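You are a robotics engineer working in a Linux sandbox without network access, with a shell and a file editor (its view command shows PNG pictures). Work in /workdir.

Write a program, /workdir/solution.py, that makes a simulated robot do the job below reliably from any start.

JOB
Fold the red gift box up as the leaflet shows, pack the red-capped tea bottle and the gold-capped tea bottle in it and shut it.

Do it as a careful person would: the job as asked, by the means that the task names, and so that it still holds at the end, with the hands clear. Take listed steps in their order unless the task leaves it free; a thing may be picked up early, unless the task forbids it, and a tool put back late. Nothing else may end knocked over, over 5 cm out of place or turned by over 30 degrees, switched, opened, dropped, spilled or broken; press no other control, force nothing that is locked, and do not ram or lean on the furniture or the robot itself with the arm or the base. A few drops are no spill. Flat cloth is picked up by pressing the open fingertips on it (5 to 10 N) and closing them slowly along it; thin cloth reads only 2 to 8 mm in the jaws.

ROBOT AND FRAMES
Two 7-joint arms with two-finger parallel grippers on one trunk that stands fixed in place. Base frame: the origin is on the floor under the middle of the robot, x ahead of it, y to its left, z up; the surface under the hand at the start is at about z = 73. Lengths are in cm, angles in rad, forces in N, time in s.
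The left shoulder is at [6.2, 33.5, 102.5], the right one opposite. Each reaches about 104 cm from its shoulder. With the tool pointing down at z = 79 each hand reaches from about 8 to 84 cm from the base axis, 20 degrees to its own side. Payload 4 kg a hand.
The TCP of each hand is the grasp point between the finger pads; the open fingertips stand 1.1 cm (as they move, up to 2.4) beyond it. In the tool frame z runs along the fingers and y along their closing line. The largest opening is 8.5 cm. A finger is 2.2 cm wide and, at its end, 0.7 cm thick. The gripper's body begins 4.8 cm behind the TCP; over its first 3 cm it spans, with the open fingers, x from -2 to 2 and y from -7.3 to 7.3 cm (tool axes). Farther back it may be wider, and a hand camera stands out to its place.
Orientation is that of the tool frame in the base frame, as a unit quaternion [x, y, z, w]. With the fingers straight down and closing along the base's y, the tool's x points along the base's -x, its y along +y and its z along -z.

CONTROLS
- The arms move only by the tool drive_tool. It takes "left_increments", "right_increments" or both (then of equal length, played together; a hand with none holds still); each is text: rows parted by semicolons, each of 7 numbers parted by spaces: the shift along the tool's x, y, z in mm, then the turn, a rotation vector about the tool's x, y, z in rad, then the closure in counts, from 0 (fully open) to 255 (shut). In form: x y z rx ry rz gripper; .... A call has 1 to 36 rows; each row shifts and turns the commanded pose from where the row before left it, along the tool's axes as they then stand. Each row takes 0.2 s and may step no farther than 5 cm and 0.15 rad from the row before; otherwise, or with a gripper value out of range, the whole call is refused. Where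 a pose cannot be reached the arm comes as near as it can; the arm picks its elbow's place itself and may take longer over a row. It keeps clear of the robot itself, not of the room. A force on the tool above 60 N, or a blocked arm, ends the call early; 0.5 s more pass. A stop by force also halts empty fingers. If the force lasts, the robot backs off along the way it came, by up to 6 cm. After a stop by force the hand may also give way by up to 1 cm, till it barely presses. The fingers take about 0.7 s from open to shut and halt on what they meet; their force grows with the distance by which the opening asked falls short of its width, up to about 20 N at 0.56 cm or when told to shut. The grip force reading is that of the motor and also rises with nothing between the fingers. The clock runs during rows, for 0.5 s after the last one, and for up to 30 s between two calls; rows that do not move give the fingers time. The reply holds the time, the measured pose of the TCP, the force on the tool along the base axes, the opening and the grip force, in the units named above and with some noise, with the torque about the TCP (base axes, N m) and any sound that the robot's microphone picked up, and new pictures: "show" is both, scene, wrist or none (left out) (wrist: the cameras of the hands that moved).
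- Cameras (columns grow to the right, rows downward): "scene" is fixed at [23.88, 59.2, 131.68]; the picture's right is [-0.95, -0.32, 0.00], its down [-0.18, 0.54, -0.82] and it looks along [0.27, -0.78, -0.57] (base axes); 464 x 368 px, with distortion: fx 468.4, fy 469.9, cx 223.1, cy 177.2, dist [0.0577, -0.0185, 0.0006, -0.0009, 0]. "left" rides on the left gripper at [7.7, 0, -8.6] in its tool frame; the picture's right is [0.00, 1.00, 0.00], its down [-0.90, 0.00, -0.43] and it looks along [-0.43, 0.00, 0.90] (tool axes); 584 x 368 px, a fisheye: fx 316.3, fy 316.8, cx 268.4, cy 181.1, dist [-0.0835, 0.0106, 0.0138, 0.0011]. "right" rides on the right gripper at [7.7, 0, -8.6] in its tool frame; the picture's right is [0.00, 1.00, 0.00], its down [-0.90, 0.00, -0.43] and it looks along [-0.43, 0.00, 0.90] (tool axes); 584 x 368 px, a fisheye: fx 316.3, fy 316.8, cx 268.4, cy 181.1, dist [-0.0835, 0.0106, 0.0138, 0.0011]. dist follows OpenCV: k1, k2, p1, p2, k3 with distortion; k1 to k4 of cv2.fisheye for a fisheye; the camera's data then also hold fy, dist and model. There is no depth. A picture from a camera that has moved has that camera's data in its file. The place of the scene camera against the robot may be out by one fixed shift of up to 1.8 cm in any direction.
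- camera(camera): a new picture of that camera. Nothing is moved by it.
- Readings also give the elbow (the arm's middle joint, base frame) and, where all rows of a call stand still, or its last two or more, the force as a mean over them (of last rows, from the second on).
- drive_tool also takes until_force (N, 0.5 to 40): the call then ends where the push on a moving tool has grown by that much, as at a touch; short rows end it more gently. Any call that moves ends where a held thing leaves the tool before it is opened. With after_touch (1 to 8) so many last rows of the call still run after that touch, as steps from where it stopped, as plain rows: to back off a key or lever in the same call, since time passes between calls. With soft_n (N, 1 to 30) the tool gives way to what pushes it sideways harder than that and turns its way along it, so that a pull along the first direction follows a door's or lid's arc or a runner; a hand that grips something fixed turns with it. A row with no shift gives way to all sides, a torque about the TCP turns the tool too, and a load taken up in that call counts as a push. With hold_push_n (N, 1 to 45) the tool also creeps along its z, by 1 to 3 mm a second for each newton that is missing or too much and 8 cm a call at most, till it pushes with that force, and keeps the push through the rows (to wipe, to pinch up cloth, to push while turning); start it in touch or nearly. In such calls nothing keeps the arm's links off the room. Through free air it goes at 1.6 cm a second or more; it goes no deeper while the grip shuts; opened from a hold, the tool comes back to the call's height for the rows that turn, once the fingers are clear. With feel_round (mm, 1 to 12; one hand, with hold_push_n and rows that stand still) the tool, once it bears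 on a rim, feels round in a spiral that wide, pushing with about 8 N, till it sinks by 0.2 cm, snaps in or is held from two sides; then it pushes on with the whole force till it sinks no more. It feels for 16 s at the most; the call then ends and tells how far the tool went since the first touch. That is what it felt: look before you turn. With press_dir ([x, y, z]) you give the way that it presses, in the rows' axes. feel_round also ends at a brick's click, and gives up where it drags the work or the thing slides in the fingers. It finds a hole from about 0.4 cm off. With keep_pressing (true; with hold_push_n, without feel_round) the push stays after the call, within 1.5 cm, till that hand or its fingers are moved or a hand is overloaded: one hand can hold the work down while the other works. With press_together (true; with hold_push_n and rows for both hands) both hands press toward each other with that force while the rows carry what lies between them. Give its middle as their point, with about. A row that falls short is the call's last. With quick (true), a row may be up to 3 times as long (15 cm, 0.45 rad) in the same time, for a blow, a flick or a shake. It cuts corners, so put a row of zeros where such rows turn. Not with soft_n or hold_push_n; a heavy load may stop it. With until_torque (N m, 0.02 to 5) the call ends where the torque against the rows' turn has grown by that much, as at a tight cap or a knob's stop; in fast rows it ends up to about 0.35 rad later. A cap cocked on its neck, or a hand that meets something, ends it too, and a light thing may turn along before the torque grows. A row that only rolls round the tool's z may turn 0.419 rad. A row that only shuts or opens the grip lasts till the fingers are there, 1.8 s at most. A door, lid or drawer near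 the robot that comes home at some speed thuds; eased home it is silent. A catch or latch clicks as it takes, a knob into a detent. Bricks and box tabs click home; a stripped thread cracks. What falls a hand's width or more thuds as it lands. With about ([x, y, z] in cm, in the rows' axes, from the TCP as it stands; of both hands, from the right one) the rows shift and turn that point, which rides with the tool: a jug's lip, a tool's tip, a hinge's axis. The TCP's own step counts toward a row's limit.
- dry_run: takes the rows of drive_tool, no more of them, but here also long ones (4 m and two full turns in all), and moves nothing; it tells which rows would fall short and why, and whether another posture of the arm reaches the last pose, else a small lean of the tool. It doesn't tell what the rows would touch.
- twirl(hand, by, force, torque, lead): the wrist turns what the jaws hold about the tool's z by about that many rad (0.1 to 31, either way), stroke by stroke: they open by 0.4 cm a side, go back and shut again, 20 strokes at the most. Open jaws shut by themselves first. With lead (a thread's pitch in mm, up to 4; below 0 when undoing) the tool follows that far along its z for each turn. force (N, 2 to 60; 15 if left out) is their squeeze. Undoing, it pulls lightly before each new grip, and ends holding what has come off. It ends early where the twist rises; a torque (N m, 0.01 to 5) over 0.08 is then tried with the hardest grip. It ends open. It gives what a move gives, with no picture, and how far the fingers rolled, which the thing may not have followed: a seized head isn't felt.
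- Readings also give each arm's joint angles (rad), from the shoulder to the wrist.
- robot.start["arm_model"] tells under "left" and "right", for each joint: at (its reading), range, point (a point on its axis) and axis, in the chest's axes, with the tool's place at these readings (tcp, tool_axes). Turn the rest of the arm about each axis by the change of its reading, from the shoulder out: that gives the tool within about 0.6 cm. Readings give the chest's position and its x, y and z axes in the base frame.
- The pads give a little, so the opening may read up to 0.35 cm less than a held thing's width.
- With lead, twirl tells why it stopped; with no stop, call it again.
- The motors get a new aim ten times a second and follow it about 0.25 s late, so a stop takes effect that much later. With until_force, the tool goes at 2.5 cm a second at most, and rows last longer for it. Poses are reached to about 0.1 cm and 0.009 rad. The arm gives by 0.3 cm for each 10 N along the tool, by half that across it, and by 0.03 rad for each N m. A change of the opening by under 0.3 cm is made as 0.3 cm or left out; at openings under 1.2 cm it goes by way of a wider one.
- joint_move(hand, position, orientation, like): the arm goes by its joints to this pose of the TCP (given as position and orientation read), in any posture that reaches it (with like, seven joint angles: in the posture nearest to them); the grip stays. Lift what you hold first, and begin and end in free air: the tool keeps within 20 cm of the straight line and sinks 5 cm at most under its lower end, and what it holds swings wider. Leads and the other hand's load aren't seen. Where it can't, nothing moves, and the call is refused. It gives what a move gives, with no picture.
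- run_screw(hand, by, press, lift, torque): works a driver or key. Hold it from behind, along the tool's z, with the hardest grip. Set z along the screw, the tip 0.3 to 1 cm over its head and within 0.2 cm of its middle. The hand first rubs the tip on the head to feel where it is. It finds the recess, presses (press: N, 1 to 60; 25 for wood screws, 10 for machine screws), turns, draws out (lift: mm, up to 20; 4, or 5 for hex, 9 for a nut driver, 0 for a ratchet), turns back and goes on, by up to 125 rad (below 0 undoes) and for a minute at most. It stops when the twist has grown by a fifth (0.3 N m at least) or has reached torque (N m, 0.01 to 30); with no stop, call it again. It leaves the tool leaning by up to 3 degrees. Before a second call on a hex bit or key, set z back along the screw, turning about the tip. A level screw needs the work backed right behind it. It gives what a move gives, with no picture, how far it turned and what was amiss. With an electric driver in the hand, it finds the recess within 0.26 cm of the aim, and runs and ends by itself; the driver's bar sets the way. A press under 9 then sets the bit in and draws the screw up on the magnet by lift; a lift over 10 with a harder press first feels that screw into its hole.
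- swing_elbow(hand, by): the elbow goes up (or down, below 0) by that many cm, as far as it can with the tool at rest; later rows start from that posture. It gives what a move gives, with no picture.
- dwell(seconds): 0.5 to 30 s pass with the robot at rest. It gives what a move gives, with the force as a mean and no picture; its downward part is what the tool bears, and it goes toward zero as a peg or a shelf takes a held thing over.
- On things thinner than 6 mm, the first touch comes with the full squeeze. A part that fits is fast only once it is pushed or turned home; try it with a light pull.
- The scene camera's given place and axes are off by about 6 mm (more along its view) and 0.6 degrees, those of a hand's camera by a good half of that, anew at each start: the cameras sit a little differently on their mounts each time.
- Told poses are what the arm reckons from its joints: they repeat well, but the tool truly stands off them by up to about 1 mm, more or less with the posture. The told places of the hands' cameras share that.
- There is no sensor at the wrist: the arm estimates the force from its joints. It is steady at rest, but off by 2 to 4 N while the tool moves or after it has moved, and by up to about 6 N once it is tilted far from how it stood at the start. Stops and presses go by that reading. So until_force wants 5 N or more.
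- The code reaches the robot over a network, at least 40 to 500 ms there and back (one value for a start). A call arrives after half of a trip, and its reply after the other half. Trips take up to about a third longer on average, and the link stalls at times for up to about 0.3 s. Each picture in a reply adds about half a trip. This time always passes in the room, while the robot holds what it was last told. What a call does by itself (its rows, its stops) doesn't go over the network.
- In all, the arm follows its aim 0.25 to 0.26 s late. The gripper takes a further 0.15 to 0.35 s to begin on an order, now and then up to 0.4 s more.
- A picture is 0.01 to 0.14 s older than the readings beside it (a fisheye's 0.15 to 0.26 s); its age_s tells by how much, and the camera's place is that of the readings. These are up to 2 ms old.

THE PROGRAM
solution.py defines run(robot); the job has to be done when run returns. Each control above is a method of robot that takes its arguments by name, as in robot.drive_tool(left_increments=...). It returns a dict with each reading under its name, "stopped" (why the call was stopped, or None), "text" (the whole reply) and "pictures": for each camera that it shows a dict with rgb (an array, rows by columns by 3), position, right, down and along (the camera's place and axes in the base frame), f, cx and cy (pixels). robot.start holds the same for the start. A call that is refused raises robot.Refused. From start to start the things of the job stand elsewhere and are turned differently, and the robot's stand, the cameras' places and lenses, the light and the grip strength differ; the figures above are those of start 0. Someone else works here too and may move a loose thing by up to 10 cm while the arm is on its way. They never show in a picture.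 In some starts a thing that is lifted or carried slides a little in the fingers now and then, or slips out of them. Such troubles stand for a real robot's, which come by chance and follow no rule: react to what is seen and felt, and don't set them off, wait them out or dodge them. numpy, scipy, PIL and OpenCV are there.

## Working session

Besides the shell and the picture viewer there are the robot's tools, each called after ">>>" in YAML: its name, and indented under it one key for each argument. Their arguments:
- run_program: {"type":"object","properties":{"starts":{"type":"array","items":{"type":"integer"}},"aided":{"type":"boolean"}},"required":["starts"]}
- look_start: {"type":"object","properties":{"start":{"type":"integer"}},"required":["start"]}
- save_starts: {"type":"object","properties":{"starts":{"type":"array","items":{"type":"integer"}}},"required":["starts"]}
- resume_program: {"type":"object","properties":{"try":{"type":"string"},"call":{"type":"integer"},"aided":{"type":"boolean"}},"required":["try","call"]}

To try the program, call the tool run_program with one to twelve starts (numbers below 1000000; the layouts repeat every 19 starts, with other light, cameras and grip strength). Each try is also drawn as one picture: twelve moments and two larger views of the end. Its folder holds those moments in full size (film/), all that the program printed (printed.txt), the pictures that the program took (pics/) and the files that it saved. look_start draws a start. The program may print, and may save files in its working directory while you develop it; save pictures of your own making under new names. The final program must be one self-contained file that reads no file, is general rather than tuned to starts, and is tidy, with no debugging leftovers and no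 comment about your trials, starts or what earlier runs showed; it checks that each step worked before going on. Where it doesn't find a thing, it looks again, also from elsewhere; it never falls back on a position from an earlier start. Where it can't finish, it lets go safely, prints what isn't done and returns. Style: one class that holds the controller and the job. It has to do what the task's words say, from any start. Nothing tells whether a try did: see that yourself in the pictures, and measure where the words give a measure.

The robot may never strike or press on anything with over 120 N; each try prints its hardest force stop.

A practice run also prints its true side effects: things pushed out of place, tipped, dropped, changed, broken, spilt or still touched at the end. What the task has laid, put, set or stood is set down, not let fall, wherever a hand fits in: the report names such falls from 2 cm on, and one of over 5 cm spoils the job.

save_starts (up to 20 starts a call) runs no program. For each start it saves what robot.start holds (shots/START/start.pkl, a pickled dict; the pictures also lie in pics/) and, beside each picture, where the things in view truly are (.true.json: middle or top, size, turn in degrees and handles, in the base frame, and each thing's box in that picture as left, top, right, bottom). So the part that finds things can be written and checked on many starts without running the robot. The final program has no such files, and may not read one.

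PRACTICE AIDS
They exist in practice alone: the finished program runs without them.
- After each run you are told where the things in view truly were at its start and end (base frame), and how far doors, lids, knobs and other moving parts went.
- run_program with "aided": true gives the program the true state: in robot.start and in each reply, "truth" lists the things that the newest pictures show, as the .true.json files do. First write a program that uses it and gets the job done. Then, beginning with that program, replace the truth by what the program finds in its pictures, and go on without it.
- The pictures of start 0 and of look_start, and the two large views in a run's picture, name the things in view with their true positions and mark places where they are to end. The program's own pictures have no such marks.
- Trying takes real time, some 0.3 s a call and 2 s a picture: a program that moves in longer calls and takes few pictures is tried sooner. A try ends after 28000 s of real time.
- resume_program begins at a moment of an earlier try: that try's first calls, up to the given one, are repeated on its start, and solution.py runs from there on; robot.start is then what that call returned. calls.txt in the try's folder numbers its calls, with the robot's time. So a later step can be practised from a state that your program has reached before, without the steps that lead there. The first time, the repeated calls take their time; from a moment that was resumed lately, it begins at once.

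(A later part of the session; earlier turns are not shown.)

>>> run_program:
  starts: [813,873,104,893,1,21,3,4,5,14,8,12]
  aided: true

```text
start 813: the program ran to its end; ended at 337 s after 142 calls; force stops 0; side effects: none; picture: runs/088_start813/film.png
truly, at the start (base frame, cm): red gift box middle [49.3, -1.0, 73.1], turned -120.0 degrees; red-capped tea bottle middle [52.1, 32.2, 80.3], turned 71.0 degrees; red gift box inside top [49.7, -1.2, 73.3], turned -120.0 degrees; gold-capped tea bottle middle [56.6, -32.2, 80.3], turned 78.0 degrees; red bottle cap middle [52.1, 32.2, 87.2], turned 71.0 degrees; gold bottle cap middle [56.6, -32.2, 87.2], turned 78.0 degrees; red gift box left front ear middle [47.0, 14.6, 73.1], turned to -0.0 degrees (shut 90.0, open 0.0); red gift box left inner wall middle [59.6, 16.5, 73.1], turned to 0.0 degrees (shut 90.0, open 0.0); red gift box left wall top middle [57.8, 13.4, 73.1], turned to 0.0 degrees (shut 90.0, open 0.0); red gift box right back ear middle [51.7, -16.7, 73.1], turned to 0.0 degrees (shut 90.0, open 0.0); red gift box left outer wall middle [55.9, 10.2, 73.1], turned to 0.0 degrees (shut 90.0, open 0.0); red gift box right inner wall middle [39.1, -18.5, 73.1], turned to 0.0 degrees (shut 90.0, open 0.0); red gift box right wall top middle [40.9, -15.4, 73.1], turned to 0.0 degrees (shut 90.0, open 0.0); red gift box right lid wing middle [61.1, -20.7, 73.1], turned to 0.0 degrees (shut 90.0, open 0.0); red gift box right outer wall middle [42.8, -12.2, 73.1], turned to 0.0 degrees (shut 90.0, open 0.0); red gift box front wall middle [40.7, 4.1, 73.1], turned to 0.0 degrees (shut 90.0, open 0.0)
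truly, at the end (base frame, cm): red gift box middle [40.1, 6.2, 77.5], turned -89.0 degrees; red-capped tea bottle middle [62.9, 45.1, 80.3], turned 71.0 degrees; red gift box inside top [40.5, 6.2, 77.3], turned -89.0 degrees; gold-capped tea bottle middle [62.8, -44.1, 80.3], turned 78.0 degrees; red gift box left front ear middle [35.8, 18.4, 84.8], turned to -0.0 degrees (shut 90.0, open 0.0); red gift box right front ear middle [36.4, -6.2, 84.8], turned to -0.0 degrees (shut 90.0, open 0.0); red gift box front wall middle [36.1, 6.1, 84.8], turned to 71.1 degrees (shut 90.0, open 0.0); red gift box left inner wall middle [39.7, 26.5, 77.6], turned to 0.0 degrees (shut 90.0, open 0.0); red gift box left wall top middle [39.8, 22.9, 77.5], turned to 0.0 degrees (shut 90.0, open 0.0); red gift box right inner wall middle [40.6, -14.1, 77.5], turned to -0.0 degrees (shut 90.0, open 0.0); red gift box right wall top middle [40.5, -10.5, 77.5], turned to 0.0 degrees (shut 90.0, open 0.0); red gift box left outer wall middle [39.9, 19.2, 77.5], turned to 0.7 degrees (shut 90.0, open 0.0); red gift box right outer wall middle [40.4, -6.8, 77.5], turned to 0.5 degrees (shut 90.0, open 0.0); red gift box right back ear middle [48.8, -5.9, 73.2], turned to 0.3 degrees (shut 90.0, open 0.0); red gift box left back ear middle [48.2, 18.7, 73.2], turned to 0.4 degrees (shut 90.0, open 0.0); red gift box right lid wing middle [58.9, -4.4, 73.2], turned to 0.1 degrees (shut 90.0, open 0.0)
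truly, parts that move: red gift box left front ear turns from 90 (shut) to 0 (open) degrees: -0 at the start, -0 to -0 on the way, -0 at the end; red gift box left inner wall turns from 90 (shut) to 0 (open) degrees: 0 at the start, 0 to 0 on the way, 0 at the end; red gift box left wall top turns from 90 (shut) to 0 (open) degrees: 0 at the start, 0 to 0 on the way, 0 at the end; red gift box right back ear turns from 90 (shut) to 0 (open) degrees: 0 at the start, 0 to 0.3 on the way, 0.3 at the end; red gift box left outer wall turns from 90 (shut) to 0 (open) degrees: 0 at the start, 0 to 0.9 on the way, 0.7 at the end; red gift box right inner wall turns from 90 (shut) to 0 (open) degrees: 0 at the start, 0 to 0 on the way, -0 at the end; red gift box right wall top turns from 90 (shut) to 0 (open) degrees: 0 at the start, 0 to 0 on the way, 0 at the end; red gift box right lid wing turns from 90 (shut) to 0 (open) degrees: 0 at the start, 0 to 0.1 on the way, 0.1 at the end
While trying to crease the back wall: a pose was out of reach.
While trying to crease the back wall: the box has moved.
While trying to crease the back wall: the box has moved.
While trying to crease the back wall: the box has moved.
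While trying to crease the back wall: the box has moved.
While trying to crease the back wall: the box has moved.
While trying to crease the back wall: the box has moved.
Stopped: could not crease the back wall. Not done: fold the box up, pack the bottles, shut the box.

start 873: the program ran to its end; ended at 342 s after 152 calls; force stops 0; side effects: none; picture: runs/088_start873/film.png
truly, at the start (base frame, cm): red gift box middle [43.7, 0.7, 73.1], turned -102.0 degrees; red-capped tea bottle middle [46.2, 36.7, 80.3], turned 89.0 degrees; red gift box inside top [44.1, 0.7, 73.3], turned -102.0 degrees; gold-capped tea bottle middle [38.7, -36.0, 80.3], turned 55.0 degrees; red bottle cap middle [46.2, 36.7, 87.2], turned 89.0 degrees; gold bottle cap middle [38.7, -36.0, 87.2], turned 55.0 degrees; red gift box right back ear middle [50.9, -13.3, 73.1], turned to 0.0 degrees (shut 90.0, open 0.0); red gift box right wall top middle [40.3, -15.6, 73.1], turned to 0.0 degrees (shut 90.0, open 0.0); red gift box right inner wall middle [39.6, -19.2, 73.1], turned to 0.0 degrees (shut 90.0, open 0.0); red gift box right lid wing middle [61.1, -14.1, 73.1], turned to 0.0 degrees (shut 90.0, open 0.0); red gift box right outer wall middle [41.1, -12.0, 73.1], turned to 0.0 degrees (shut 90.0, open 0.0); red gift box left inner wall middle [47.8, 20.6, 73.1], turned to 0.0 degrees (shut 90.0, open 0.0); red gift box left wall top middle [47.1, 17.1, 73.1], turned to 0.0 degrees (shut 90.0, open 0.0); red gift box left outer wall middle [46.3, 13.5, 73.1], turned to 0.0 degrees (shut 90.0, open 0.0); red gift box back wall middle [53.6, -1.3, 73.1], turned to -0.0 degrees (shut 90.0, open 0.0); red gift box left back ear middle [55.9, 10.8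, 73.1], turned to 0.0 degrees (shut 90.0, open 0.0)
truly, at the end (base frame, cm): red gift box middle [39.6, 6.0, 77.2], turned -89.0 degrees; red-capped tea bottle middle [63.0, 45.1, 80.3], turned 89.0 degrees; red gift box inside top [40.0, 6.0, 77.0], turned -89.0 degrees; gold-capped tea bottle middle [63.1, -45.2, 80.3], turned 53.0 degrees; red gift box left front ear middle [34.9, 18.2, 84.2], turned to 0.0 degrees (shut 90.0, open 0.0); red gift box right front ear middle [35.5, -6.5, 84.2], turned to 0.0 degrees (shut 90.0, open 0.0); red gift box front wall middle [35.3, 5.9, 84.3], turned to 72.2 degrees (shut 90.0, open 0.0); red gift box left inner wall middle [39.2, 26.3, 77.3], turned to -0.0 degrees (shut 90.0, open 0.0); red gift box left wall top middle [39.3, 22.6, 77.2], turned to -0.0 degrees (shut 90.0, open 0.0); red gift box right inner wall middle [40.1, -14.3, 77.2], turned to 0.0 degrees (shut 90.0, open 0.0); red gift box right wall top middle [40.0, -10.7, 77.2], turned to 0.0 degrees (shut 90.0, open 0.0); red gift box left outer wall middle [39.3, 19.0, 77.2], turned to 0.6 degrees (shut 90.0, open 0.0); red gift box right outer wall middle [39.9, -7.0, 77.2], turned to 0.4 degrees (shut 90.0, open 0.0); red gift box right back ear middle [48.5, -6.1, 73.2], turned to 0.1 degrees (shut 90.0, open 0.0); red gift box left back ear middle [47.9, 18.5, 73.2], turned to 0.3 degrees (shut 90.0, open 0.0); red gift box right lid wing middle [58.6, -4.6, 73.2], turned to 0.0 degrees (shut 90.0, open 0.0)
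truly, parts that move: red gift box right back ear turns from 90 (shut) to 0 (open) degrees: 0 at the start, 0 to 0.1 on the way, 0.1 at the end; red gift box right wall top turns from 90 (shut) to 0 (open) degrees: 0 at the start, 0 to 0 on the way, 0 at the end; red gift box right inner wall turns from 90 (shut) to 0 (open) degrees: 0 at the start, 0 to 0 on the way, 0 at the end; red gift box right lid wing turns from 90 (shut) to 0 (open) degrees: 0 at the start, 0 to 0 on the way, 0 at the end; red gift box right outer wall turns from 90 (shut) to 0 (open) degrees: 0 at the start, 0 to 0.4 on the way, 0.4 at the end; red gift box left inner wall turns from 90 (shut) to 0 (open) degrees: 0 at the start, 0 to 0 on the way, -0 at the end; red gift box left wall top turns from 90 (shut) to 0 (open) degrees: 0 at the start, 0 to 0 on the way, -0 at the end; red gift box left outer wall turns from 90 (shut) to 0 (open) degrees: 0 at the start, 0 to 0.7 on the way, 0.6 at the end
While trying to crease the back wall: a pose was out of reach.
While trying to crease the back wall: the box has moved.
While trying to crease the back wall: the box has moved.
While trying to crease the back wall: the box has moved.
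While trying to crease the back wall: the box has moved.
While trying to crease the back wall: the box has moved.
While trying to crease the back wall: the box has moved.
Stopped: could not crease the back wall. Not done: fold the box up, pack the bottles, shut the box.

start 104: the program ran to its end; ended at 353 s after 153 calls; force stops 0; side effects: none; picture: runs/088_start104/film.png
truly, at the start (base frame, cm): red gift box middle [42.7, 0.8, 73.1], turned -85.0 degrees; red-capped tea bottle middle [49.4, 37.6, 80.3], turned -170.0 degrees; red gift box inside top [43.1, 0.8, 73.3], turned -85.0 degrees; gold-capped tea bottle middle [70.6, -25.3, 80.3], turned -93.0 degrees; red bottle cap middle [49.4, 37.6, 87.2], turned -170.0 degrees; yellow lane tag middle [50.5, -72.7, 75.7], turned -90.0 degrees; tag rack middle [50.5, -81.5, 73.9], turned -90.0 degrees; red gift box left inner wall middle [40.8, 21.0, 73.1], turned to 0.0 degrees (shut 90.0, open 0.0); red gift box left wall top middle [41.2, 17.4, 73.1], turned to 0.0 degrees (shut 90.0, open 0.0); red gift box left back ear middle [51.4, 14.0, 73.1], turned to 0.0 degrees (shut 90.0, open 0.0); red gift box left outer wall middle [41.5, 13.7, 73.1], turned to 0.0 degrees (shut 90.0, open 0.0); red gift box left lid wing middle [61.7, 13.7, 73.1], turned to 0.0 degrees (shut 90.0, open 0.0); red gift box left front ear middle [31.7, 12.1, 73.1], turned to -0.0 degrees (shut 90.0, open 0.0); red gift box back wall middle [52.8, 1.8, 73.1], turned to -0.0 degrees (shut 90.0, open 0.0); red gift box lid middle [62.6, 2.7, 73.1], turned to -0.0 degrees (shut 90.0, open 0.0); red gift box front wall middle [32.8, -0.2, 73.1], turned to 0.0 degrees (shut 90.0, open 0.0)
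truly, at the end (base frame, cm): red gift box middle [39.6, 6.0, 77.2], turned -88.0 degrees; red-capped tea bottle middle [62.8, 45.2, 80.3], turned -170.0 degrees; red gift box inside top [40.0, 6.0, 77.1], turned -88.0 degrees; gold-capped tea bottle middle [62.9, -44.3, 80.3], turned -95.0 degrees; red gift box left front ear middle [34.8, 18.2, 84.2], turned to 0.0 degrees (shut 90.0, open 0.0); red gift box right front ear middle [35.5, -6.5, 84.2], turned to 0.0 degrees (shut 90.0, open 0.0); red gift box front wall middle [35.2, 5.9, 84.3], turned to 71.2 degrees (shut 90.0, open 0.0); red gift box left inner wall middle [39.1, 26.3, 77.3], turned to -0.0 degrees (shut 90.0, open 0.0); red gift box left wall top middle [39.1, 22.7, 77.2], turned to -0.0 degrees (shut 90.0, open 0.0); red gift box right inner wall middle [40.2, -14.3, 77.2], turned to -0.0 degrees (shut 90.0, open 0.0); red gift box right wall top middle [40.1, -10.7, 77.2], turned to -0.0 degrees (shut 90.0, open 0.0); red gift box left outer wall middle [39.2, 19.0, 77.2], turned to 0.7 degrees (shut 90.0, open 0.0); red gift box right outer wall middle [40.0, -7.0, 77.2], turned to 0.4 degrees (shut 90.0, open 0.0); red gift box right back ear middle [48.5, -6.1, 73.2], turned to 0.2 degrees (shut 90.0, open 0.0); red gift box left back ear middle [47.8, 18.5, 73.2], turned to 0.4 degrees (shut 90.0, open 0.0); red gift box right lid wing middle [58.6, -4.5, 73.2], turned to 0.2 degrees (shut 90.0, open 0.0)
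truly, parts that move: red gift box left inner wall turns from 90 (shut) to 0 (open) degrees: 0 at the start, 0 to 0 on the way, -0 at the end; red gift box left wall top turns from 90 (shut) to 0 (open) degrees: 0 at the start, 0 to 0 on the way, -0 at the end; red gift box left back ear turns from 90 (shut) to 0 (open) degrees: 0 at the start, 0 to 0.4 on the way, 0.4 at the end; red gift box left outer wall turns from 90 (shut) to 0 (open) degrees: 0 at the start, 0 to 0.8 on the way, 0.7 at the end; red gift box left lid wing turns from 90 (shut) to 0 (open) degrees: 0 at the start, 0 to 0.3 on the way, 0.3 at the end; red gift box left front ear turns from 90 (shut) to 0 (open) degrees: -0 at the start, -0 to -0 on the way, 0 at the end; red gift box back wall turns from 90 (shut) to 0 (open) degrees: -0 at the start, -0 to 85.5 on the way, 36 at the end; red gift box lid turns from 90 (shut) to 0 (open) degrees: -0 at the start, -0 to 0.9 on the way, 0.4 at the end
While trying to crease the back wall: a pose was out of reach.
While trying to crease the back wall: the box has moved.
While trying to crease the back wall: the box has moved.
While trying to crease the back wall: the box has moved.
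While trying to crease the back wall: the box has moved.
While trying to crease the back wall: the box has moved.
While trying to crease the back wall: the box has moved.
Stopped: could not crease the back wall. Not done: fold the box up, pack the bottles, shut the box.

start 893: the program ran to its end; ended at 1230 s after 469 calls; force stops 0; side effects: none; picture: runs/088_start893/film.png
truly, at the start (base frame, cm): red gift box middle [31.9, -11.8, 73.1], turned -88.0 degrees; red-capped tea bottle middle [47.5, 17.4, 80.3], turned -165.0 degrees; red gift box inside top [32.3, -11.8, 73.3], turned -88.0 degrees; gold-capped tea bottle middle [58.3, -36.6, 80.3], turned 162.0 degrees; gold bottle cap middle [58.3, -36.6, 87.2], turned 162.0 degrees; red bottle cap middle [47.5, 17.4, 87.2], turned -165.0 degrees; red gift box left lid wing middle [51.6, -0.1, 73.1], turned to 0.0 degrees (shut 90.0, open 0.0); red gift box right back ear middle [42.3, -23.8, 73.1], turned to 0.0 degrees (shut 90.0, open 0.0); red gift box right lid wing middle [52.4, -22.1, 73.1], turned to 0.0 degrees (shut 90.0, open 0.0); red gift box right inner wall middle [32.7, -32.1, 73.1], turned to 0.0 degrees (shut 90.0, open 0.0); red gift box left back ear middle [41.4, 0.9, 73.1], turned to 0.0 degrees (shut 90.0, open 0.0); red gift box right wall top middle [32.5, -28.5, 73.1], turned to 0.0 degrees (shut 90.0, open 0.0); red gift box right outer wall middle [32.4, -24.8, 73.1], turned to 0.0 degrees (shut 90.0, open 0.0); red gift box left inner wall middle [31.1, 8.5, 73.1], turned to 0.0 degrees (shut 90.0, open 0.0); red gift box lid middle [51.8, -11.1, 73.1], turned to -0.0 degrees (shut 90.0, open 0.0); red gift box left wall top middle [31.3, 4.9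, 73.1], turned to 0.0 degrees (shut 90.0, open 0.0)
truly, at the end (base frame, cm): red gift box left wall top middle [50.8, 8.9, 79.8], turned to 92.5 degrees (shut 90.0, open 0.0); red gift box right wall top middle [49.6, -9.7, 79.9], turned to 87.2 degrees (shut 90.0, open 0.0); red gift box left lid wing middle [50.8, 8.2, 77.1], turned to 89.1 degrees (shut 90.0, open 0.0); red gift box left outer wall middle [50.8, 9.3, 76.5], turned to 89.6 degrees (shut 90.0, open 0.0); red gift box left inner wall middle [50.8, 8.6, 76.5], turned to 86.9 degrees (shut 90.0, open 0.0); red gift box right lid wing middle [49.6, -8.9, 77.1], turned to 89.1 degrees (shut 90.0, open 0.0); red gift box right outer wall middle [49.6, -10.0, 76.5], turned to 89.6 degrees (shut 90.0, open 0.0); red gift box right inner wall middle [49.6, -9.3, 76.6], turned to 92.1 degrees (shut 90.0, open 0.0); red gift box lid middle [50.2, -0.4, 79.6], turned to 90.9 degrees (shut 90.0, open 0.0); red gift box front wall middle [43.5, 0.1, 76.5], turned to 89.3 degrees (shut 90.0, open 0.0); red gift box back wall middle [56.8, -0.8, 76.5], turned to 91.1 degrees (shut 90.0, open 0.0); gift box leaflet middle [78.9, -8.4, 86.3], turned -88.0 degrees
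truly, parts that move: red gift box left lid wing turns from 90 (shut) to 0 (open) degrees: 0 at the start, 0 to 142.5 on the way, 89.1 at the end; red gift box right back ear turns from 90 (shut) to 0 (open) degrees: 0 at the start, 0 to 147.1 on the way, 89.6 at the end; red gift box right lid wing turns from 90 (shut) to 0 (open) degrees: 0 at the start, -3.1 to 147.4 on the way, 89.1 at the end; red gift box right inner wall turns from 90 (shut) to 0 (open) degrees: 0 at the start, 0 to 154.7 on the way, 92.1 at the end; red gift box left back ear turns from 90 (shut) to 0 (open) degrees: 0 at the start, 0 to 150.8 on the way, 89.6 at the end; red gift box right wall top turns from 90 (shut) to 0 (open) degrees: 0 at the start, 0 to 88.5 on the way, 87.2 at the end; red gift box right outer wall turns from 90 (shut) to 0 (open) degrees: 0 at the start, -0.1 to 90.6 on the way, 89.6 at the end; red gift box left inner wall turns from 90 (shut) to 0 (open) degrees: 0 at the start, 0 to 154.7 on the way, 86.9 at the end
The box is folded up, packed with both bottles and shut.

start 1: the program ran to its end; ended at 1209 s after 451 calls; force stops 0; side effects: none; picture: runs/088_start1/film.png
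truly, at the start (base frame, cm): red gift box middle [48.9, 3.2, 73.1], turned -178.0 degrees; red-capped tea bottle middle [57.6, 35.8, 80.3], turned 145.0 degrees; red gift box inside top [48.9, 2.8, 73.3], turned -178.0 degrees; gold-capped tea bottle middle [52.3, -40.4, 80.3], turned 162.0 degrees; red bottle cap middle [57.6, 35.8, 87.2], turned 145.0 degrees; gold bottle cap middle [52.3, -40.4, 87.2], turned 162.0 degrees; red gift box tuck flap middle [49.9, -26.3, 73.1], turned to -0.0 degrees (shut 90.0, open 0.0); red gift box lid middle [49.6, -16.7, 73.1], turned to 0.0 degrees (shut 90.0, open 0.0); red gift box right lid wing middle [38.6, -17.2, 73.1], turned to 0.0 degrees (shut 90.0, open 0.0); red gift box front wall middle [48.6, 13.2, 73.1], turned to 0.0 degrees (shut 90.0, open 0.0); red gift box left lid wing middle [60.6, -16.5, 73.1], turned to 0.0 degrees (shut 90.0, open 0.0); red gift box back wall middle [49.2, -6.9, 73.1], turned to -0.0 degrees (shut 90.0, open 0.0); red gift box right front ear middle [36.3, 12.7, 73.1], turned to -0.0 degrees (shut 90.0, open 0.0); red gift box left front ear middle [60.9, 13.5, 73.1], turned to -0.0 degrees (shut 90.0, open 0.0); red gift box right back ear middle [36.9, -7.1, 73.1], turned to 0.0 degrees (shut 90.0, open 0.0); red gift box left back ear middle [61.5, -6.3, 73.1], turned to 0.0 degrees (shut 90.0, open 0.0)
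truly, at the end (base frame, cm): red gift box left wall top middle [51.2, 9.4, 79.8], turned to 92.8 degrees (shut 90.0, open 0.0); red gift box right wall top middle [50.2, -9.3, 79.9], turned to 88.2 degrees (shut 90.0, open 0.0); red gift box left lid wing middle [51.1, 8.6, 77.1], turned to 89.1 degrees (shut 90.0, open 0.0); red gift box left outer wall middle [51.2, 9.7, 76.5], turned to 89.6 degrees (shut 90.0, open 0.0); red gift box left inner wall middle [51.1, 9.0, 76.5], turned to 86.5 degrees (shut 90.0, open 0.0); red gift box right lid wing middle [50.2, -8.5, 77.1], turned to 89.1 degrees (shut 90.0, open 0.0); red gift box right outer wall middle [50.2, -9.6, 76.5], turned to 89.6 degrees (shut 90.0, open 0.0); red gift box right inner wall middle [50.2, -8.9, 76.6], turned to 91.2 degrees (shut 90.0, open 0.0); red gift box lid middle [50.7, 0.0, 79.6], turned to 90.9 degrees (shut 90.0, open 0.0); red gift box front wall middle [43.9, 0.4, 76.5], turned to 89.2 degrees (shut 90.0, open 0.0); red gift box back wall middle [57.3, -0.3, 76.5], turned to 91.1 degrees (shut 90.0, open 0.0); gift box leaflet middle [84.1, 0.0, 86.3], turned -90.0 degrees
truly, parts that move: red gift box tuck flap turns from 90 (shut) to 0 (open) degrees: -0 at the start, -0.1 to 142.3 on the way, 88.8 at the end; red gift box lid turns from 90 (shut) to 0 (open) degrees: 0 at the start, -108.1 to 90.9 on the way, 90.9 at the end; red gift box right lid wing turns from 90 (shut) to 0 (open) degrees: 0 at the start, 0 to 145.1 on the way, 89.1 at the end; red gift box front wall turns from 90 (shut) to 0 (open) degrees: 0 at the start, 0 to 136.3 on the way, 89.2 at the end; red gift box left lid wing turns from 90 (shut) to 0 (open) degrees: 0 at the start, 0 to 142.1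 on the way, 89.1 at the end; red gift box back wall turns from 90 (shut) to 0 (open) degrees: -0 at the start, -0 to 134.7 on the way, 91.1 at the end; red gift box right front ear turns from 90 (shut) to 0 (open) degrees: -0 at the start, -3.4 to 149.2 on the way, 89.6 at the end; red gift box left front ear turns from 90 (shut) to 0 (open) degrees: -0 at the start, -3.4 to 151.5 on the way, 89.6 at the end
The box is folded up, packed with both bottles and shut.

start 21: the program ran to its end; ended at 356 s after 145 calls; force stops 0; side effects: none; picture: runs/088_start21/film.png
truly, at the start (base frame, cm): red gift box middle [46.3, 5.5, 73.1], turned -88.0 degrees; red-capped tea bottle middle [64.8, 30.3, 80.3], turned 122.0 degrees; red gift box inside top [46.7, 5.5, 73.3], turned -88.0 degrees; gold-capped tea bottle middle [43.6, -25.8, 80.3], turned -37.0 degrees; gold bottle cap middle [43.6, -25.8, 87.2], turned -37.0 degrees; red tasting sign middle [42.0, 67.0, 77.4], turned -90.0 degrees; tap button middle [36.5, 68.7, 74.8], turned -90.0 degrees; tap collar middle [36.8, 75.0, 74.5], turned -90.0 degrees; red gift box right inner wall middle [46.9, -14.9, 73.1], turned to 0.0 degrees (shut 90.0, open 0.0); red gift box right wall top middle [46.8, -11.2, 73.1], turned to 0.0 degrees (shut 90.0, open 0.0); drying board middle [39.0, 75.5, 74.2], turned -90.0 degrees; ice tube middle [51.0, 66.5, 76.3], turned -90.0 degrees; red gift box right outer wall middle [46.6, -7.5, 73.1], turned to 0.0 degrees (shut 90.0, open 0.0); red gift box right back ear middle [56.5, -6.6, 73.1], turned to 0.0 degrees (shut 90.0, open 0.0); tap plunger middle [36.8, 86.5, 76.7], turned -90.0 degrees; red gift box right front ear middle [36.7,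 -7.1, 73.1], turned to -0.0 degrees (shut 90.0, open 0.0)
truly, at the end (base frame, cm): red gift box middle [39.6, 6.0, 77.2], turned -89.0 degrees; red-capped tea bottle middle [62.9, 45.1, 80.3], turned 123.0 degrees; red gift box inside top [40.1, 6.0, 77.1], turned -89.0 degrees; gold-capped tea bottle middle [62.9, -39.5, 80.3], turned -37.0 degrees; red gift box left front ear middle [35.1, 18.2, 84.3], turned to -0.0 degrees (shut 90.0, open 0.0); red gift box right front ear middle [35.5, -6.4, 84.3], turned to -0.0 degrees (shut 90.0, open 0.0); red gift box front wall middle [35.3, 5.9, 84.4], turned to 71.5 degrees (shut 90.0, open 0.0); red gift box left inner wall middle [39.4, 26.3, 77.3], turned to -0.0 degrees (shut 90.0, open 0.0); red gift box left wall top middle [39.4, 22.7, 77.3], turned to -0.0 degrees (shut 90.0, open 0.0); red gift box right inner wall middle [40.1, -14.3, 77.3], turned to -0.0 degrees (shut 90.0, open 0.0); red gift box right wall top middle [40.0, -10.7, 77.3], turned to -0.0 degrees (shut 90.0, open 0.0); red gift box left outer wall middle [39.4, 19.0, 77.3], turned to 0.8 degrees (shut 90.0, open 0.0); red gift box right outer wall middle [39.9, -7.0, 77.3], turned to 0.5 degrees (shut 90.0, open 0.0); red gift box right back ear middle [48.4, -6.2, 73.2], turned to 0.1 degrees (shut 90.0, open 0.0); red gift box left back ear middle [48.0, 18.5, 73.2], turned to 0.5 degrees (shut 90.0, open 0.0); red gift box right lid wing middle [58.6, -4.7, 73.2], turned to 0.1 degrees (shut 90.0, open 0.0)
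truly, parts that move: red gift box right inner wall turns from 90 (shut) to 0 (open) degrees: 0 at the start, 0 to 0 on the way, -0 at the end; red gift box right wall top turns from 90 (shut) to 0 (open) degrees: 0 at the start, 0 to 0 on the way, -0 at the end; red gift box right outer wall turns from 90 (shut) to 0 (open) degrees: 0 at the start, 0 to 0.5 on the way, 0.5 at the end; red gift box right back ear turns from 90 (shut) to 0 (open) degrees: 0 at the start, 0 to 0.1 on the way, 0.1 at the end; red gift box right front ear turns from 90 (shut) to 0 (open) degrees: -0 at the start, -0 to -0 on the way, -0 at the end; red gift box left outer wall turns from 90 (shut) to 0 (open) degrees: 0 at the start, 0 to 0.9 on the way, 0.8 at the end; red gift box left wall top turns from 90 (shut) to 0 (open) degrees: 0 at the start, 0 to 0 on the way, -0 at the end; red gift box left front ear turns from 90 (shut) to 0 (open) degrees: -0 at the start, -0 to -0 on the way, -0 at the end
While trying to crease the back wall: a pose was out of reach.
While trying to crease the back wall: the box has moved.
While trying to crease the back wall: the box has moved.
While trying to crease the back wall: the box has moved.
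While trying to crease the back wall: the box has moved.
While trying to crease the back wall: the box has moved.
While trying to crease the back wall: the box has moved.
Stopped: could not crease the back wall. Not done: fold the box up, pack the bottles, shut the box.

start 3: the program ran to its end; ended at 388 s after 142 calls; force stops 0; side effects: none; picture: runs/088_start3/film.png
truly, at the start (base frame, cm): red gift box middle [44.4, 3.2, 73.1], turned -121.0 degrees; red-capped tea bottle middle [58.1, 43.1, 80.3], turned -9.0 degrees; red gift box inside top [44.8, 2.9, 73.3], turned -121.0 degrees; gold-capped tea bottle middle [65.6, -23.6, 80.3], turned -139.0 degrees; red bottle cap middle [58.1, 43.1, 87.2], turned -9.0 degrees; yellow lane tag middle [50.5, -67.7, 75.7], turned -90.0 degrees; red gift box left inner wall middle [55.0, 20.5, 73.1], turned to 0.0 degrees (shut 90.0, open 0.0); red gift box left wall top middle [53.1, 17.4, 73.1], turned to 0.0 degrees (shut 90.0, open 0.0); red gift box left front ear middle [42.4, 18.8, 73.1], turned to -0.0 degrees (shut 90.0, open 0.0); red gift box left outer wall middle [51.2, 14.3, 73.1], turned to 0.0 degrees (shut 90.0, open 0.0); tag rack middle [50.5, -76.5, 73.9], turned -90.0 degrees; red gift box left back ear middle [59.3, 8.5, 73.1], turned to 0.0 degrees (shut 90.0, open 0.0); red gift box front wall middle [35.9, 8.4, 73.1], turned to 0.0 degrees (shut 90.0, open 0.0); ice tube middle [51.0, 66.5, 76.3], turned -90.0 degrees; red tasting sign middle [42.0, 67.0, 77.4], turned -90.0 degrees; red gift box left lid wing middle [67.3, 2.1, 73.1], turned to 0.0 degrees (shut 90.0, open 0.0)
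truly, at the end (base frame, cm): red gift box middle [39.7, 5.9, 77.3], turned -89.0 degrees; red-capped tea bottle middle [63.1, 45.1, 80.3], turned -9.0 degrees; red gift box inside top [40.1, 5.9, 77.2], turned -89.0 degrees; gold-capped tea bottle middle [62.8, -39.5, 80.3], turned -139.0 degrees; red gift box left front ear middle [35.2, 18.1, 84.5], turned to -0.3 degrees (shut 90.0, open 0.0); red gift box right front ear middle [35.8, -6.5, 84.5], turned to -0.3 degrees (shut 90.0, open 0.0); red gift box front wall middle [35.6, 5.8, 84.6], turned to 71.9 degrees (shut 90.0, open 0.0); red gift box left inner wall middle [39.3, 26.2, 77.4], turned to 0.0 degrees (shut 90.0, open 0.0); red gift box left wall top middle [39.4, 22.6, 77.4], turned to 0.0 degrees (shut 90.0, open 0.0); red gift box right inner wall middle [40.2, -14.4, 77.4], turned to -0.0 degrees (shut 90.0, open 0.0); red gift box right wall top middle [40.1, -10.8, 77.4], turned to -0.0 degrees (shut 90.0, open 0.0); red gift box left outer wall middle [39.4, 18.9, 77.4], turned to 0.8 degrees (shut 90.0, open 0.0); red gift box right outer wall middle [40.0, -7.1, 77.4], turned to 0.4 degrees (shut 90.0, open 0.0); red gift box right back ear middle [48.5, -6.2, 73.2], turned to 0.0 degrees (shut 90.0, open 0.0); red gift box left back ear middle [47.9, 18.4, 73.2], turned to 0.6 degrees (shut 90.0, open 0.0); red gift box right lid wing middle [58.6, -4.7, 73.2], turned to 0.0 degrees (shut 90.0, open 0.0)
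truly, parts that move: red gift box left inner wall turns from 90 (shut) to 0 (open) degrees: 0 at the start, 0 to 0 on the way, 0 at the end; red gift box left wall top turns from 90 (shut) to 0 (open) degrees: 0 at the start, 0 to 0 on the way, 0 at the end; red gift box left front ear turns from 90 (shut) to 0 (open) degrees: -0 at the start, -0.3 to -0 on the way, -0.3 at the end; red gift box left outer wall turns from 90 (shut) to 0 (open) degrees: 0 at the start, 0 to 0.9 on the way, 0.8 at the end; red gift box left back ear turns from 90 (shut) to 0 (open) degrees: 0 at the start, 0 to 0.6 on the way, 0.6 at the end; red gift box front wall turns from 90 (shut) to 0 (open) degrees: 0 at the start, 0 to 134.4 on the way, 71.9 at the end; red gift box left lid wing turns from 90 (shut) to 0 (open) degrees: 0 at the start, 0 to 0.2 on the way, 0.2 at the end; red gift box back wall turns from 90 (shut) to 0 (open) degrees: -0 at the start, -0 to 85.2 on the way, 37.7 at the end
While trying to crease the back wall: a pose was out of reach.
While trying to crease the back wall: the box has moved.
While trying to crease the back wall: the box has moved.
While trying to crease the back wall: the box has moved.
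While trying to crease the back wall: the box has moved.
While trying to crease the back wall: the box has moved.
While trying to crease the back wall: the box has moved.
Stopped: could not crease the back wall. Not done: fold the box up, pack the bottles, shut the box.

start 4: the program ran to its end; ended at 351 s after 147 calls; force stops 0; side effects: none; picture: runs/088_start4/film.png
truly, at the start (base frame, cm): red gift box middle [49.6, -1.2, 73.1], turned -45.0 degrees; red-capped tea bottle middle [39.3, 37.4, 80.3], turned 105.0 degrees; red gift box inside top [49.8, -0.9, 73.3], turned -45.0 degrees; gold-capped tea bottle middle [48.9, -31.0, 80.3], turned -44.0 degrees; gold bottle cap middle [48.9, -31.0, 87.2], turned -44.0 degrees; red bottle cap middle [39.3, 37.4, 87.2], turned 105.0 degrees; red gift box left lid wing middle [56.0, 20.8, 73.1], turned to 0.0 degrees (shut 90.0, open 0.0); red gift box left back ear middle [47.9, 14.5, 73.1], turned to 0.0 degrees (shut 90.0, open 0.0); red gift box right front ear middle [51.2, -16.9, 73.1], turned to -0.0 degrees (shut 90.0, open 0.0); red gift box lid middle [63.7, 12.9, 73.1], turned to 0.0 degrees (shut 90.0, open 0.0); red gift box back wall middle [56.7, 5.9, 73.1], turned to -0.0 degrees (shut 90.0, open 0.0); red gift box left outer wall middle [40.4, 8.0, 73.1], turned to 0.0 degrees (shut 90.0, open 0.0); red gift box left wall top middle [37.8, 10.6, 73.1], turned to 0.0 degrees (shut 90.0, open 0.0); red gift box left inner wall middle [35.2, 13.2, 73.1], turned to 0.0 degrees (shut 90.0, open 0.0); red gift box tuck flap middle [70.5, 19.6, 73.1], turned to -0.0 degrees (shut 90.0, open 0.0); red gift box right wall top middle [61.3, -13.0, 73.1], turned to 0.0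 degrees (shut 90.0, open 0.0)
truly, at the end (base frame, cm): red gift box middle [40.0, 6.1, 77.5], turned -89.0 degrees; red-capped tea bottle middle [62.9, 44.9, 80.3], turned 105.0 degrees; red gift box inside top [40.4, 6.1, 77.4], turned -89.0 degrees; gold-capped tea bottle middle [63.1, -44.6, 80.3], turned -44.0 degrees; red gift box left front ear middle [35.8, 18.4, 84.9], turned to -0.6 degrees (shut 90.0, open 0.0); red gift box right front ear middle [36.1, -6.3, 84.9], turned to -0.6 degrees (shut 90.0, open 0.0); red gift box front wall middle [36.0, 6.1, 85.0], turned to 70.6 degrees (shut 90.0, open 0.0); red gift box left inner wall middle [39.8, 26.4, 77.6], turned to 0.0 degrees (shut 90.0, open 0.0); red gift box left wall top middle [39.8, 22.8, 77.6], turned to 0.0 degrees (shut 90.0, open 0.0); red gift box right inner wall middle [40.3, -14.2, 77.6], turned to 0.0 degrees (shut 90.0, open 0.0); red gift box right wall top middle [40.2, -10.6, 77.6], turned to 0.0 degrees (shut 90.0, open 0.0); red gift box left outer wall middle [39.8, 19.1, 77.6], turned to 0.6 degrees (shut 90.0, open 0.0); red gift box right outer wall middle [40.1, -6.9, 77.6], turned to 0.4 degrees (shut 90.0, open 0.0); red gift box right back ear middle [48.4, -6.1, 73.2], turned to 0.2 degrees (shut 90.0, open 0.0); red gift box left back ear middle [48.1, 18.5, 73.2], turned to 0.4 degrees (shut 90.0, open 0.0); red gift box right lid wing middle [58.6, -4.7, 73.2], turned to 0.1 degrees (shut 90.0, open 0.0)
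truly, parts that move: red gift box left lid wing turns from 90 (shut) to 0 (open) degrees: 0 at the start, 0 to 0.3 on the way, 0.3 at the end; red gift box left back ear turns from 90 (shut) to 0 (open) degrees: 0 at the start, 0 to 0.4 on the way, 0.4 at the end; red gift box right front ear turns from 90 (shut) to 0 (open) degrees: -0 at the start, -0.6 to -0 on the way, -0.6 at the end; red gift box lid turns from 90 (shut) to 0 (open) degrees: 0 at the start, 0 to 0.9 on the way, 0.4 at the end; red gift box back wall turns from 90 (shut) to 0 (open) degrees: -0 at the start, -0 to 88.1 on the way, 39.9 at the end; red gift box left outer wall turns from 90 (shut) to 0 (open) degrees: 0 at the start, 0 to 0.8 on the way, 0.6 at the end; red gift box left wall top turns from 90 (shut) to 0 (open) degrees: 0 at the start, 0 to 0 on the way, 0 at the end; red gift box left inner wall turns from 90 (shut) to 0 (open) degrees: 0 at the start, 0 to 0 on the way, 0 at the end
While trying to crease the back wall: a pose was out of reach.
While trying to crease the back wall: the box has moved.
While trying to crease the back wall: the box has moved.
While trying to crease the back wall: the box has moved.
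While trying to crease the back wall: the box has moved.
While trying to crease the back wall: the box has moved.
While trying to crease the back wall: the box has moved.
Stopped: could not crease the back wall. Not done: fold the box up, pack the bottles, shut the box.

start 5: the program ran to its end; ended at 344 s after 160 calls; force stops 0; side effects: none; picture: runs/088_start5/film.png
truly, at the start (base frame, cm): red gift box middle [44.6, -0.3, 73.1], turned -62.0 degrees; red-capped tea bottle middle [37.5, 29.9, 80.3], turned -120.0 degrees; red gift box inside top [45.0, -0.1, 73.3], turned -62.0 degrees; gold-capped tea bottle middle [44.8, -33.6, 80.3], turned 114.0 degrees; gold bottle cap middle [44.8, -33.6, 87.2], turned 114.0 degrees; red bottle cap middle [37.5, 29.9, 87.2], turned -120.0 degrees; red gift box right inner wall middle [54.2, -18.2, 73.1], turned to 0.0 degrees (shut 90.0, open 0.0); red gift box right wall top middle [52.5, -15.0, 73.1], turned to 0.0 degrees (shut 90.0, open 0.0); red gift box left back ear middle [47.5, 15.2, 73.1], turned to 0.0 degrees (shut 90.0, open 0.0); red gift box left lid wing middle [57.0, 18.9, 73.1], turned to 0.0 degrees (shut 90.0, open 0.0); red gift box right outer wall middle [50.8, -11.8, 73.1], turned to 0.0 degrees (shut 90.0, open 0.0); red gift box right front ear middle [41.7, -15.9, 73.1], turned to -0.0 degrees (shut 90.0, open 0.0); red gift box back wall middle [53.5, 4.4, 73.1], turned to -0.0 degrees (shut 90.0, open 0.0); red gift box lid middle [62.2, 9.1, 73.1], turned to -0.0 degrees (shut 90.0, open 0.0); red gift box left outer wall middle [38.4, 11.1, 73.1], turned to 0.0 degrees (shut 90.0, open 0.0); red gift box left wall top middle [36.7, 14.4, 73.1], turned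 to 0.0 degrees (shut 90.0, open 0.0)
truly, at the end (base frame, cm): red gift box middle [44.7, 5.9, 76.8], turned -74.0 degrees; red-capped tea bottle middle [63.0, 44.9, 80.3], turned -120.0 degrees; red gift box inside top [45.1, 6.0, 76.7], turned -74.0 degrees; gold-capped tea bottle middle [63.0, -44.6, 80.3], turned 114.0 degrees; red gift box right front ear middle [43.6, -7.3, 83.5], turned to -0.0 degrees (shut 90.0, open 0.0); red gift box left front ear middle [36.8, 16.4, 83.5], turned to -0.0 degrees (shut 90.0, open 0.0); red gift box front wall middle [40.2, 4.6, 83.6], turned to 74.8 degrees (shut 90.0, open 0.0); red gift box left inner wall middle [39.2, 25.4, 76.9], turned to -0.0 degrees (shut 90.0, open 0.0); red gift box left wall top middle [40.1, 21.9, 76.9], turned to -0.0 degrees (shut 90.0, open 0.0); red gift box left outer wall middle [41.1, 18.4, 76.9], turned to 0.7 degrees (shut 90.0, open 0.0); red gift box right wall top middle [49.3, -10.2, 76.9], turned to -0.0 degrees (shut 90.0, open 0.0); red gift box right inner wall middle [50.3, -13.7, 76.9], turned to -0.0 degrees (shut 90.0, open 0.0); red gift box right outer wall middle [48.3, -6.6, 76.8], turned to 0.4 degrees (shut 90.0, open 0.0); red gift box left back ear middle [49.8, 20.1, 73.2], turned to 0.5 degrees (shut 90.0, open 0.0); red bottle cap middle [63.0, 44.9, 87.2], turned -120.0 degrees; red gift box right back ear middle [56.6, -3.6, 73.2], turned to 0.0 degrees (shut 90.0, open 0.0)
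truly, parts that move: red gift box right inner wall turns from 90 (shut) to 0 (open) degrees: 0 at the start, 0 to 0 on the way, -0 at the end; red gift box right wall top turns from 90 (shut) to 0 (open) degrees: 0 at the start, 0 to 0 on the way, -0 at the end; red gift box left back ear turns from 90 (shut) to 0 (open) degrees: 0 at the start, 0 to 0.5 on the way, 0.5 at the end; red gift box left lid wing turns from 90 (shut) to 0 (open) degrees: 0 at the start, 0 to 0.3 on the way, 0.3 at the end; red gift box right outer wall turns from 90 (shut) to 0 (open) degrees: 0 at the start, 0 to 0.5 on the way, 0.4 at the end; red gift box right front ear turns from 90 (shut) to 0 (open) degrees: -0 at the start, -0 to -0 on the way, -0 at the end; red gift box back wall turns from 90 (shut) to 0 (open) degrees: -0 at the start, -0 to 85.6 on the way, 32.8 at the end; red gift box lid turns from 90 (shut) to 0 (open) degrees: -0 at the start, -0.2 to 0.5 on the way, -0.2 at the end
While trying to crease the back wall: a pose was out of reach.
While trying to crease the back wall: the front wall is not between the fingers.
While trying to crease the back wall: the front wall is not between the fingers.
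While trying to crease the back wall: the box has moved.
While trying to crease the back wall: the box has moved.
While trying to crease the back wall: the front wall is not between the fingers.
While trying to crease the back wall: the box has moved.
Stopped: could not crease the back wall. Not done: fold the box up, pack the bottles, shut the box.

start 14: the program ran to its end; ended at 369 s after 145 calls; force stops 0; side effects: none; picture: runs/088_start14/film.png
truly, at the start (base frame, cm): red gift box middle [49.0, 5.0, 73.1], turned 148.0 degrees; red-capped tea bottle middle [53.8, 32.3, 80.3], turned -15.0 degrees; red gift box inside top [48.8, 4.6, 73.3], turned 148.0 degrees; gold-capped tea bottle middle [36.7, -30.5, 80.3], turned -108.0 degrees; red bottle cap middle [53.8, 32.3, 87.2], turned -15.0 degrees; red gift box right front ear middle [44.0, 20.0, 73.1], turned to -0.0 degrees (shut 90.0, open 0.0); red gift box front wall middle [54.4, 13.4, 73.1], turned to 0.0 degrees (shut 90.0, open 0.0); gold bottle cap middle [36.7, -30.5, 87.2], turned -108.0 degrees; red gift box right outer wall middle [38.1, 12.0, 73.1], turned to 0.0 degrees (shut 90.0, open 0.0); red gift box right wall top middle [35.0, 13.9, 73.1], turned to 0.0 degrees (shut 90.0, open 0.0); red gift box right inner wall middle [31.9, 15.9, 73.1], turned to 0.0 degrees (shut 90.0, open 0.0); red gift box left front ear middle [64.8, 6.8, 73.1], turned to -0.0 degrees (shut 90.0, open 0.0); red gift box lid middle [38.3, -11.9, 73.1], turned to 0.0 degrees (shut 90.0, open 0.0); red gift box left lid wing middle [47.6, -17.9, 73.1], turned to 0.0 degrees (shut 90.0, open 0.0); red gift box back wall middle [43.6, -3.5, 73.1], turned to -0.0 degrees (shut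 90.0, open 0.0); red gift box left back ear middle [54.1, -10.0, 73.1], turned to 0.0 degrees (shut 90.0, open 0.0)
truly, at the end (base frame, cm): red gift box middle [38.4, 5.8, 77.0], turned -84.0 degrees; red-capped tea bottle middle [63.0, 44.9, 80.3], turned -17.0 degrees; red gift box inside top [38.8, 5.8, 76.9], turned -84.0 degrees; gold-capped tea bottle middle [63.1, -44.7, 80.3], turned -107.0 degrees; red gift box left front ear middle [32.7, 17.5, 83.9], turned to -0.9 degrees (shut 90.0, open 0.0); red gift box right front ear middle [35.4, -6.9, 83.9], turned to -0.9 degrees (shut 90.0, open 0.0); red gift box front wall middle [34.1, 5.3, 84.0], turned to 75.7 degrees (shut 90.0, open 0.0); red gift box left inner wall middle [36.2, 26.0, 77.2], turned to 0.0 degrees (shut 90.0, open 0.0); red gift box left wall top middle [36.6, 22.4, 77.1], turned to 0.0 degrees (shut 90.0, open 0.0); red gift box right inner wall middle [40.8, -14.4, 77.1], turned to 0.0 degrees (shut 90.0, open 0.0); red gift box right wall top middle [40.4, -10.8, 77.1], turned to 0.0 degrees (shut 90.0, open 0.0); red gift box left outer wall middle [37.0, 18.7, 77.1], turned to 0.9 degrees (shut 90.0, open 0.0); red gift box right outer wall middle [39.9, -7.1, 77.1], turned to 0.7 degrees (shut 90.0, open 0.0); red gift box right back ear middle [48.5, -5.5, 73.2], turned to 0.1 degrees (shut 90.0, open 0.0); red gift box left back ear middle [45.7, 19.0, 73.2], turned to 0.5 degrees (shut 90.0, open 0.0); red gift box back wall middle [47.2, 6.8, 73.2], turned to 34.7 degrees (shut 90.0, open 0.0)
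truly, parts that move: red gift box right front ear turns from 90 (shut) to 0 (open) degrees: -0 at the start, -4.9 to -0 on the way, -0.9 at the end; red gift box front wall turns from 90 (shut) to 0 (open) degrees: 0 at the start, 0 to 137.2 on the way, 75.7 at the end; red gift box right outer wall turns from 90 (shut) to 0 (open) degrees: 0 at the start, 0 to 0.9 on the way, 0.7 at the end; red gift box right wall top turns from 90 (shut) to 0 (open) degrees: 0 at the start, 0 to 0 on the way, 0 at the end; red gift box right inner wall turns from 90 (shut) to 0 (open) degrees: 0 at the start, 0 to 0 on the way, 0 at the end; red gift box left front ear turns from 90 (shut) to 0 (open) degrees: -0 at the start, -4.9 to -0 on the way, -0.9 at the end; red gift box lid turns from 90 (shut) to 0 (open) degrees: 0 at the start, 0 to 0.4 on the way, 0.1 at the end; red gift box left lid wing turns from 90 (shut) to 0 (open) degrees: 0 at the start, 0 to 0.2 on the way, 0.2 at the end
While trying to crease the back wall: a pose was out of reach.
While trying to crease the back wall: the box has moved.
While trying to crease the back wall: the box has moved.
While trying to crease the back wall: the box has moved.
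While trying to crease the back wall: the box has moved.
While trying to crease the back wall: the box has moved.
While trying to crease the back wall: the front wall is not between the fingers.
Stopped: could not crease the back wall. Not done: fold the box up, pack the bottles, shut the box.

start 8: the program ran to its end; ended at 1091 s after 450 calls; force stops 0; side effects: none; picture: runs/088_start8/film.png
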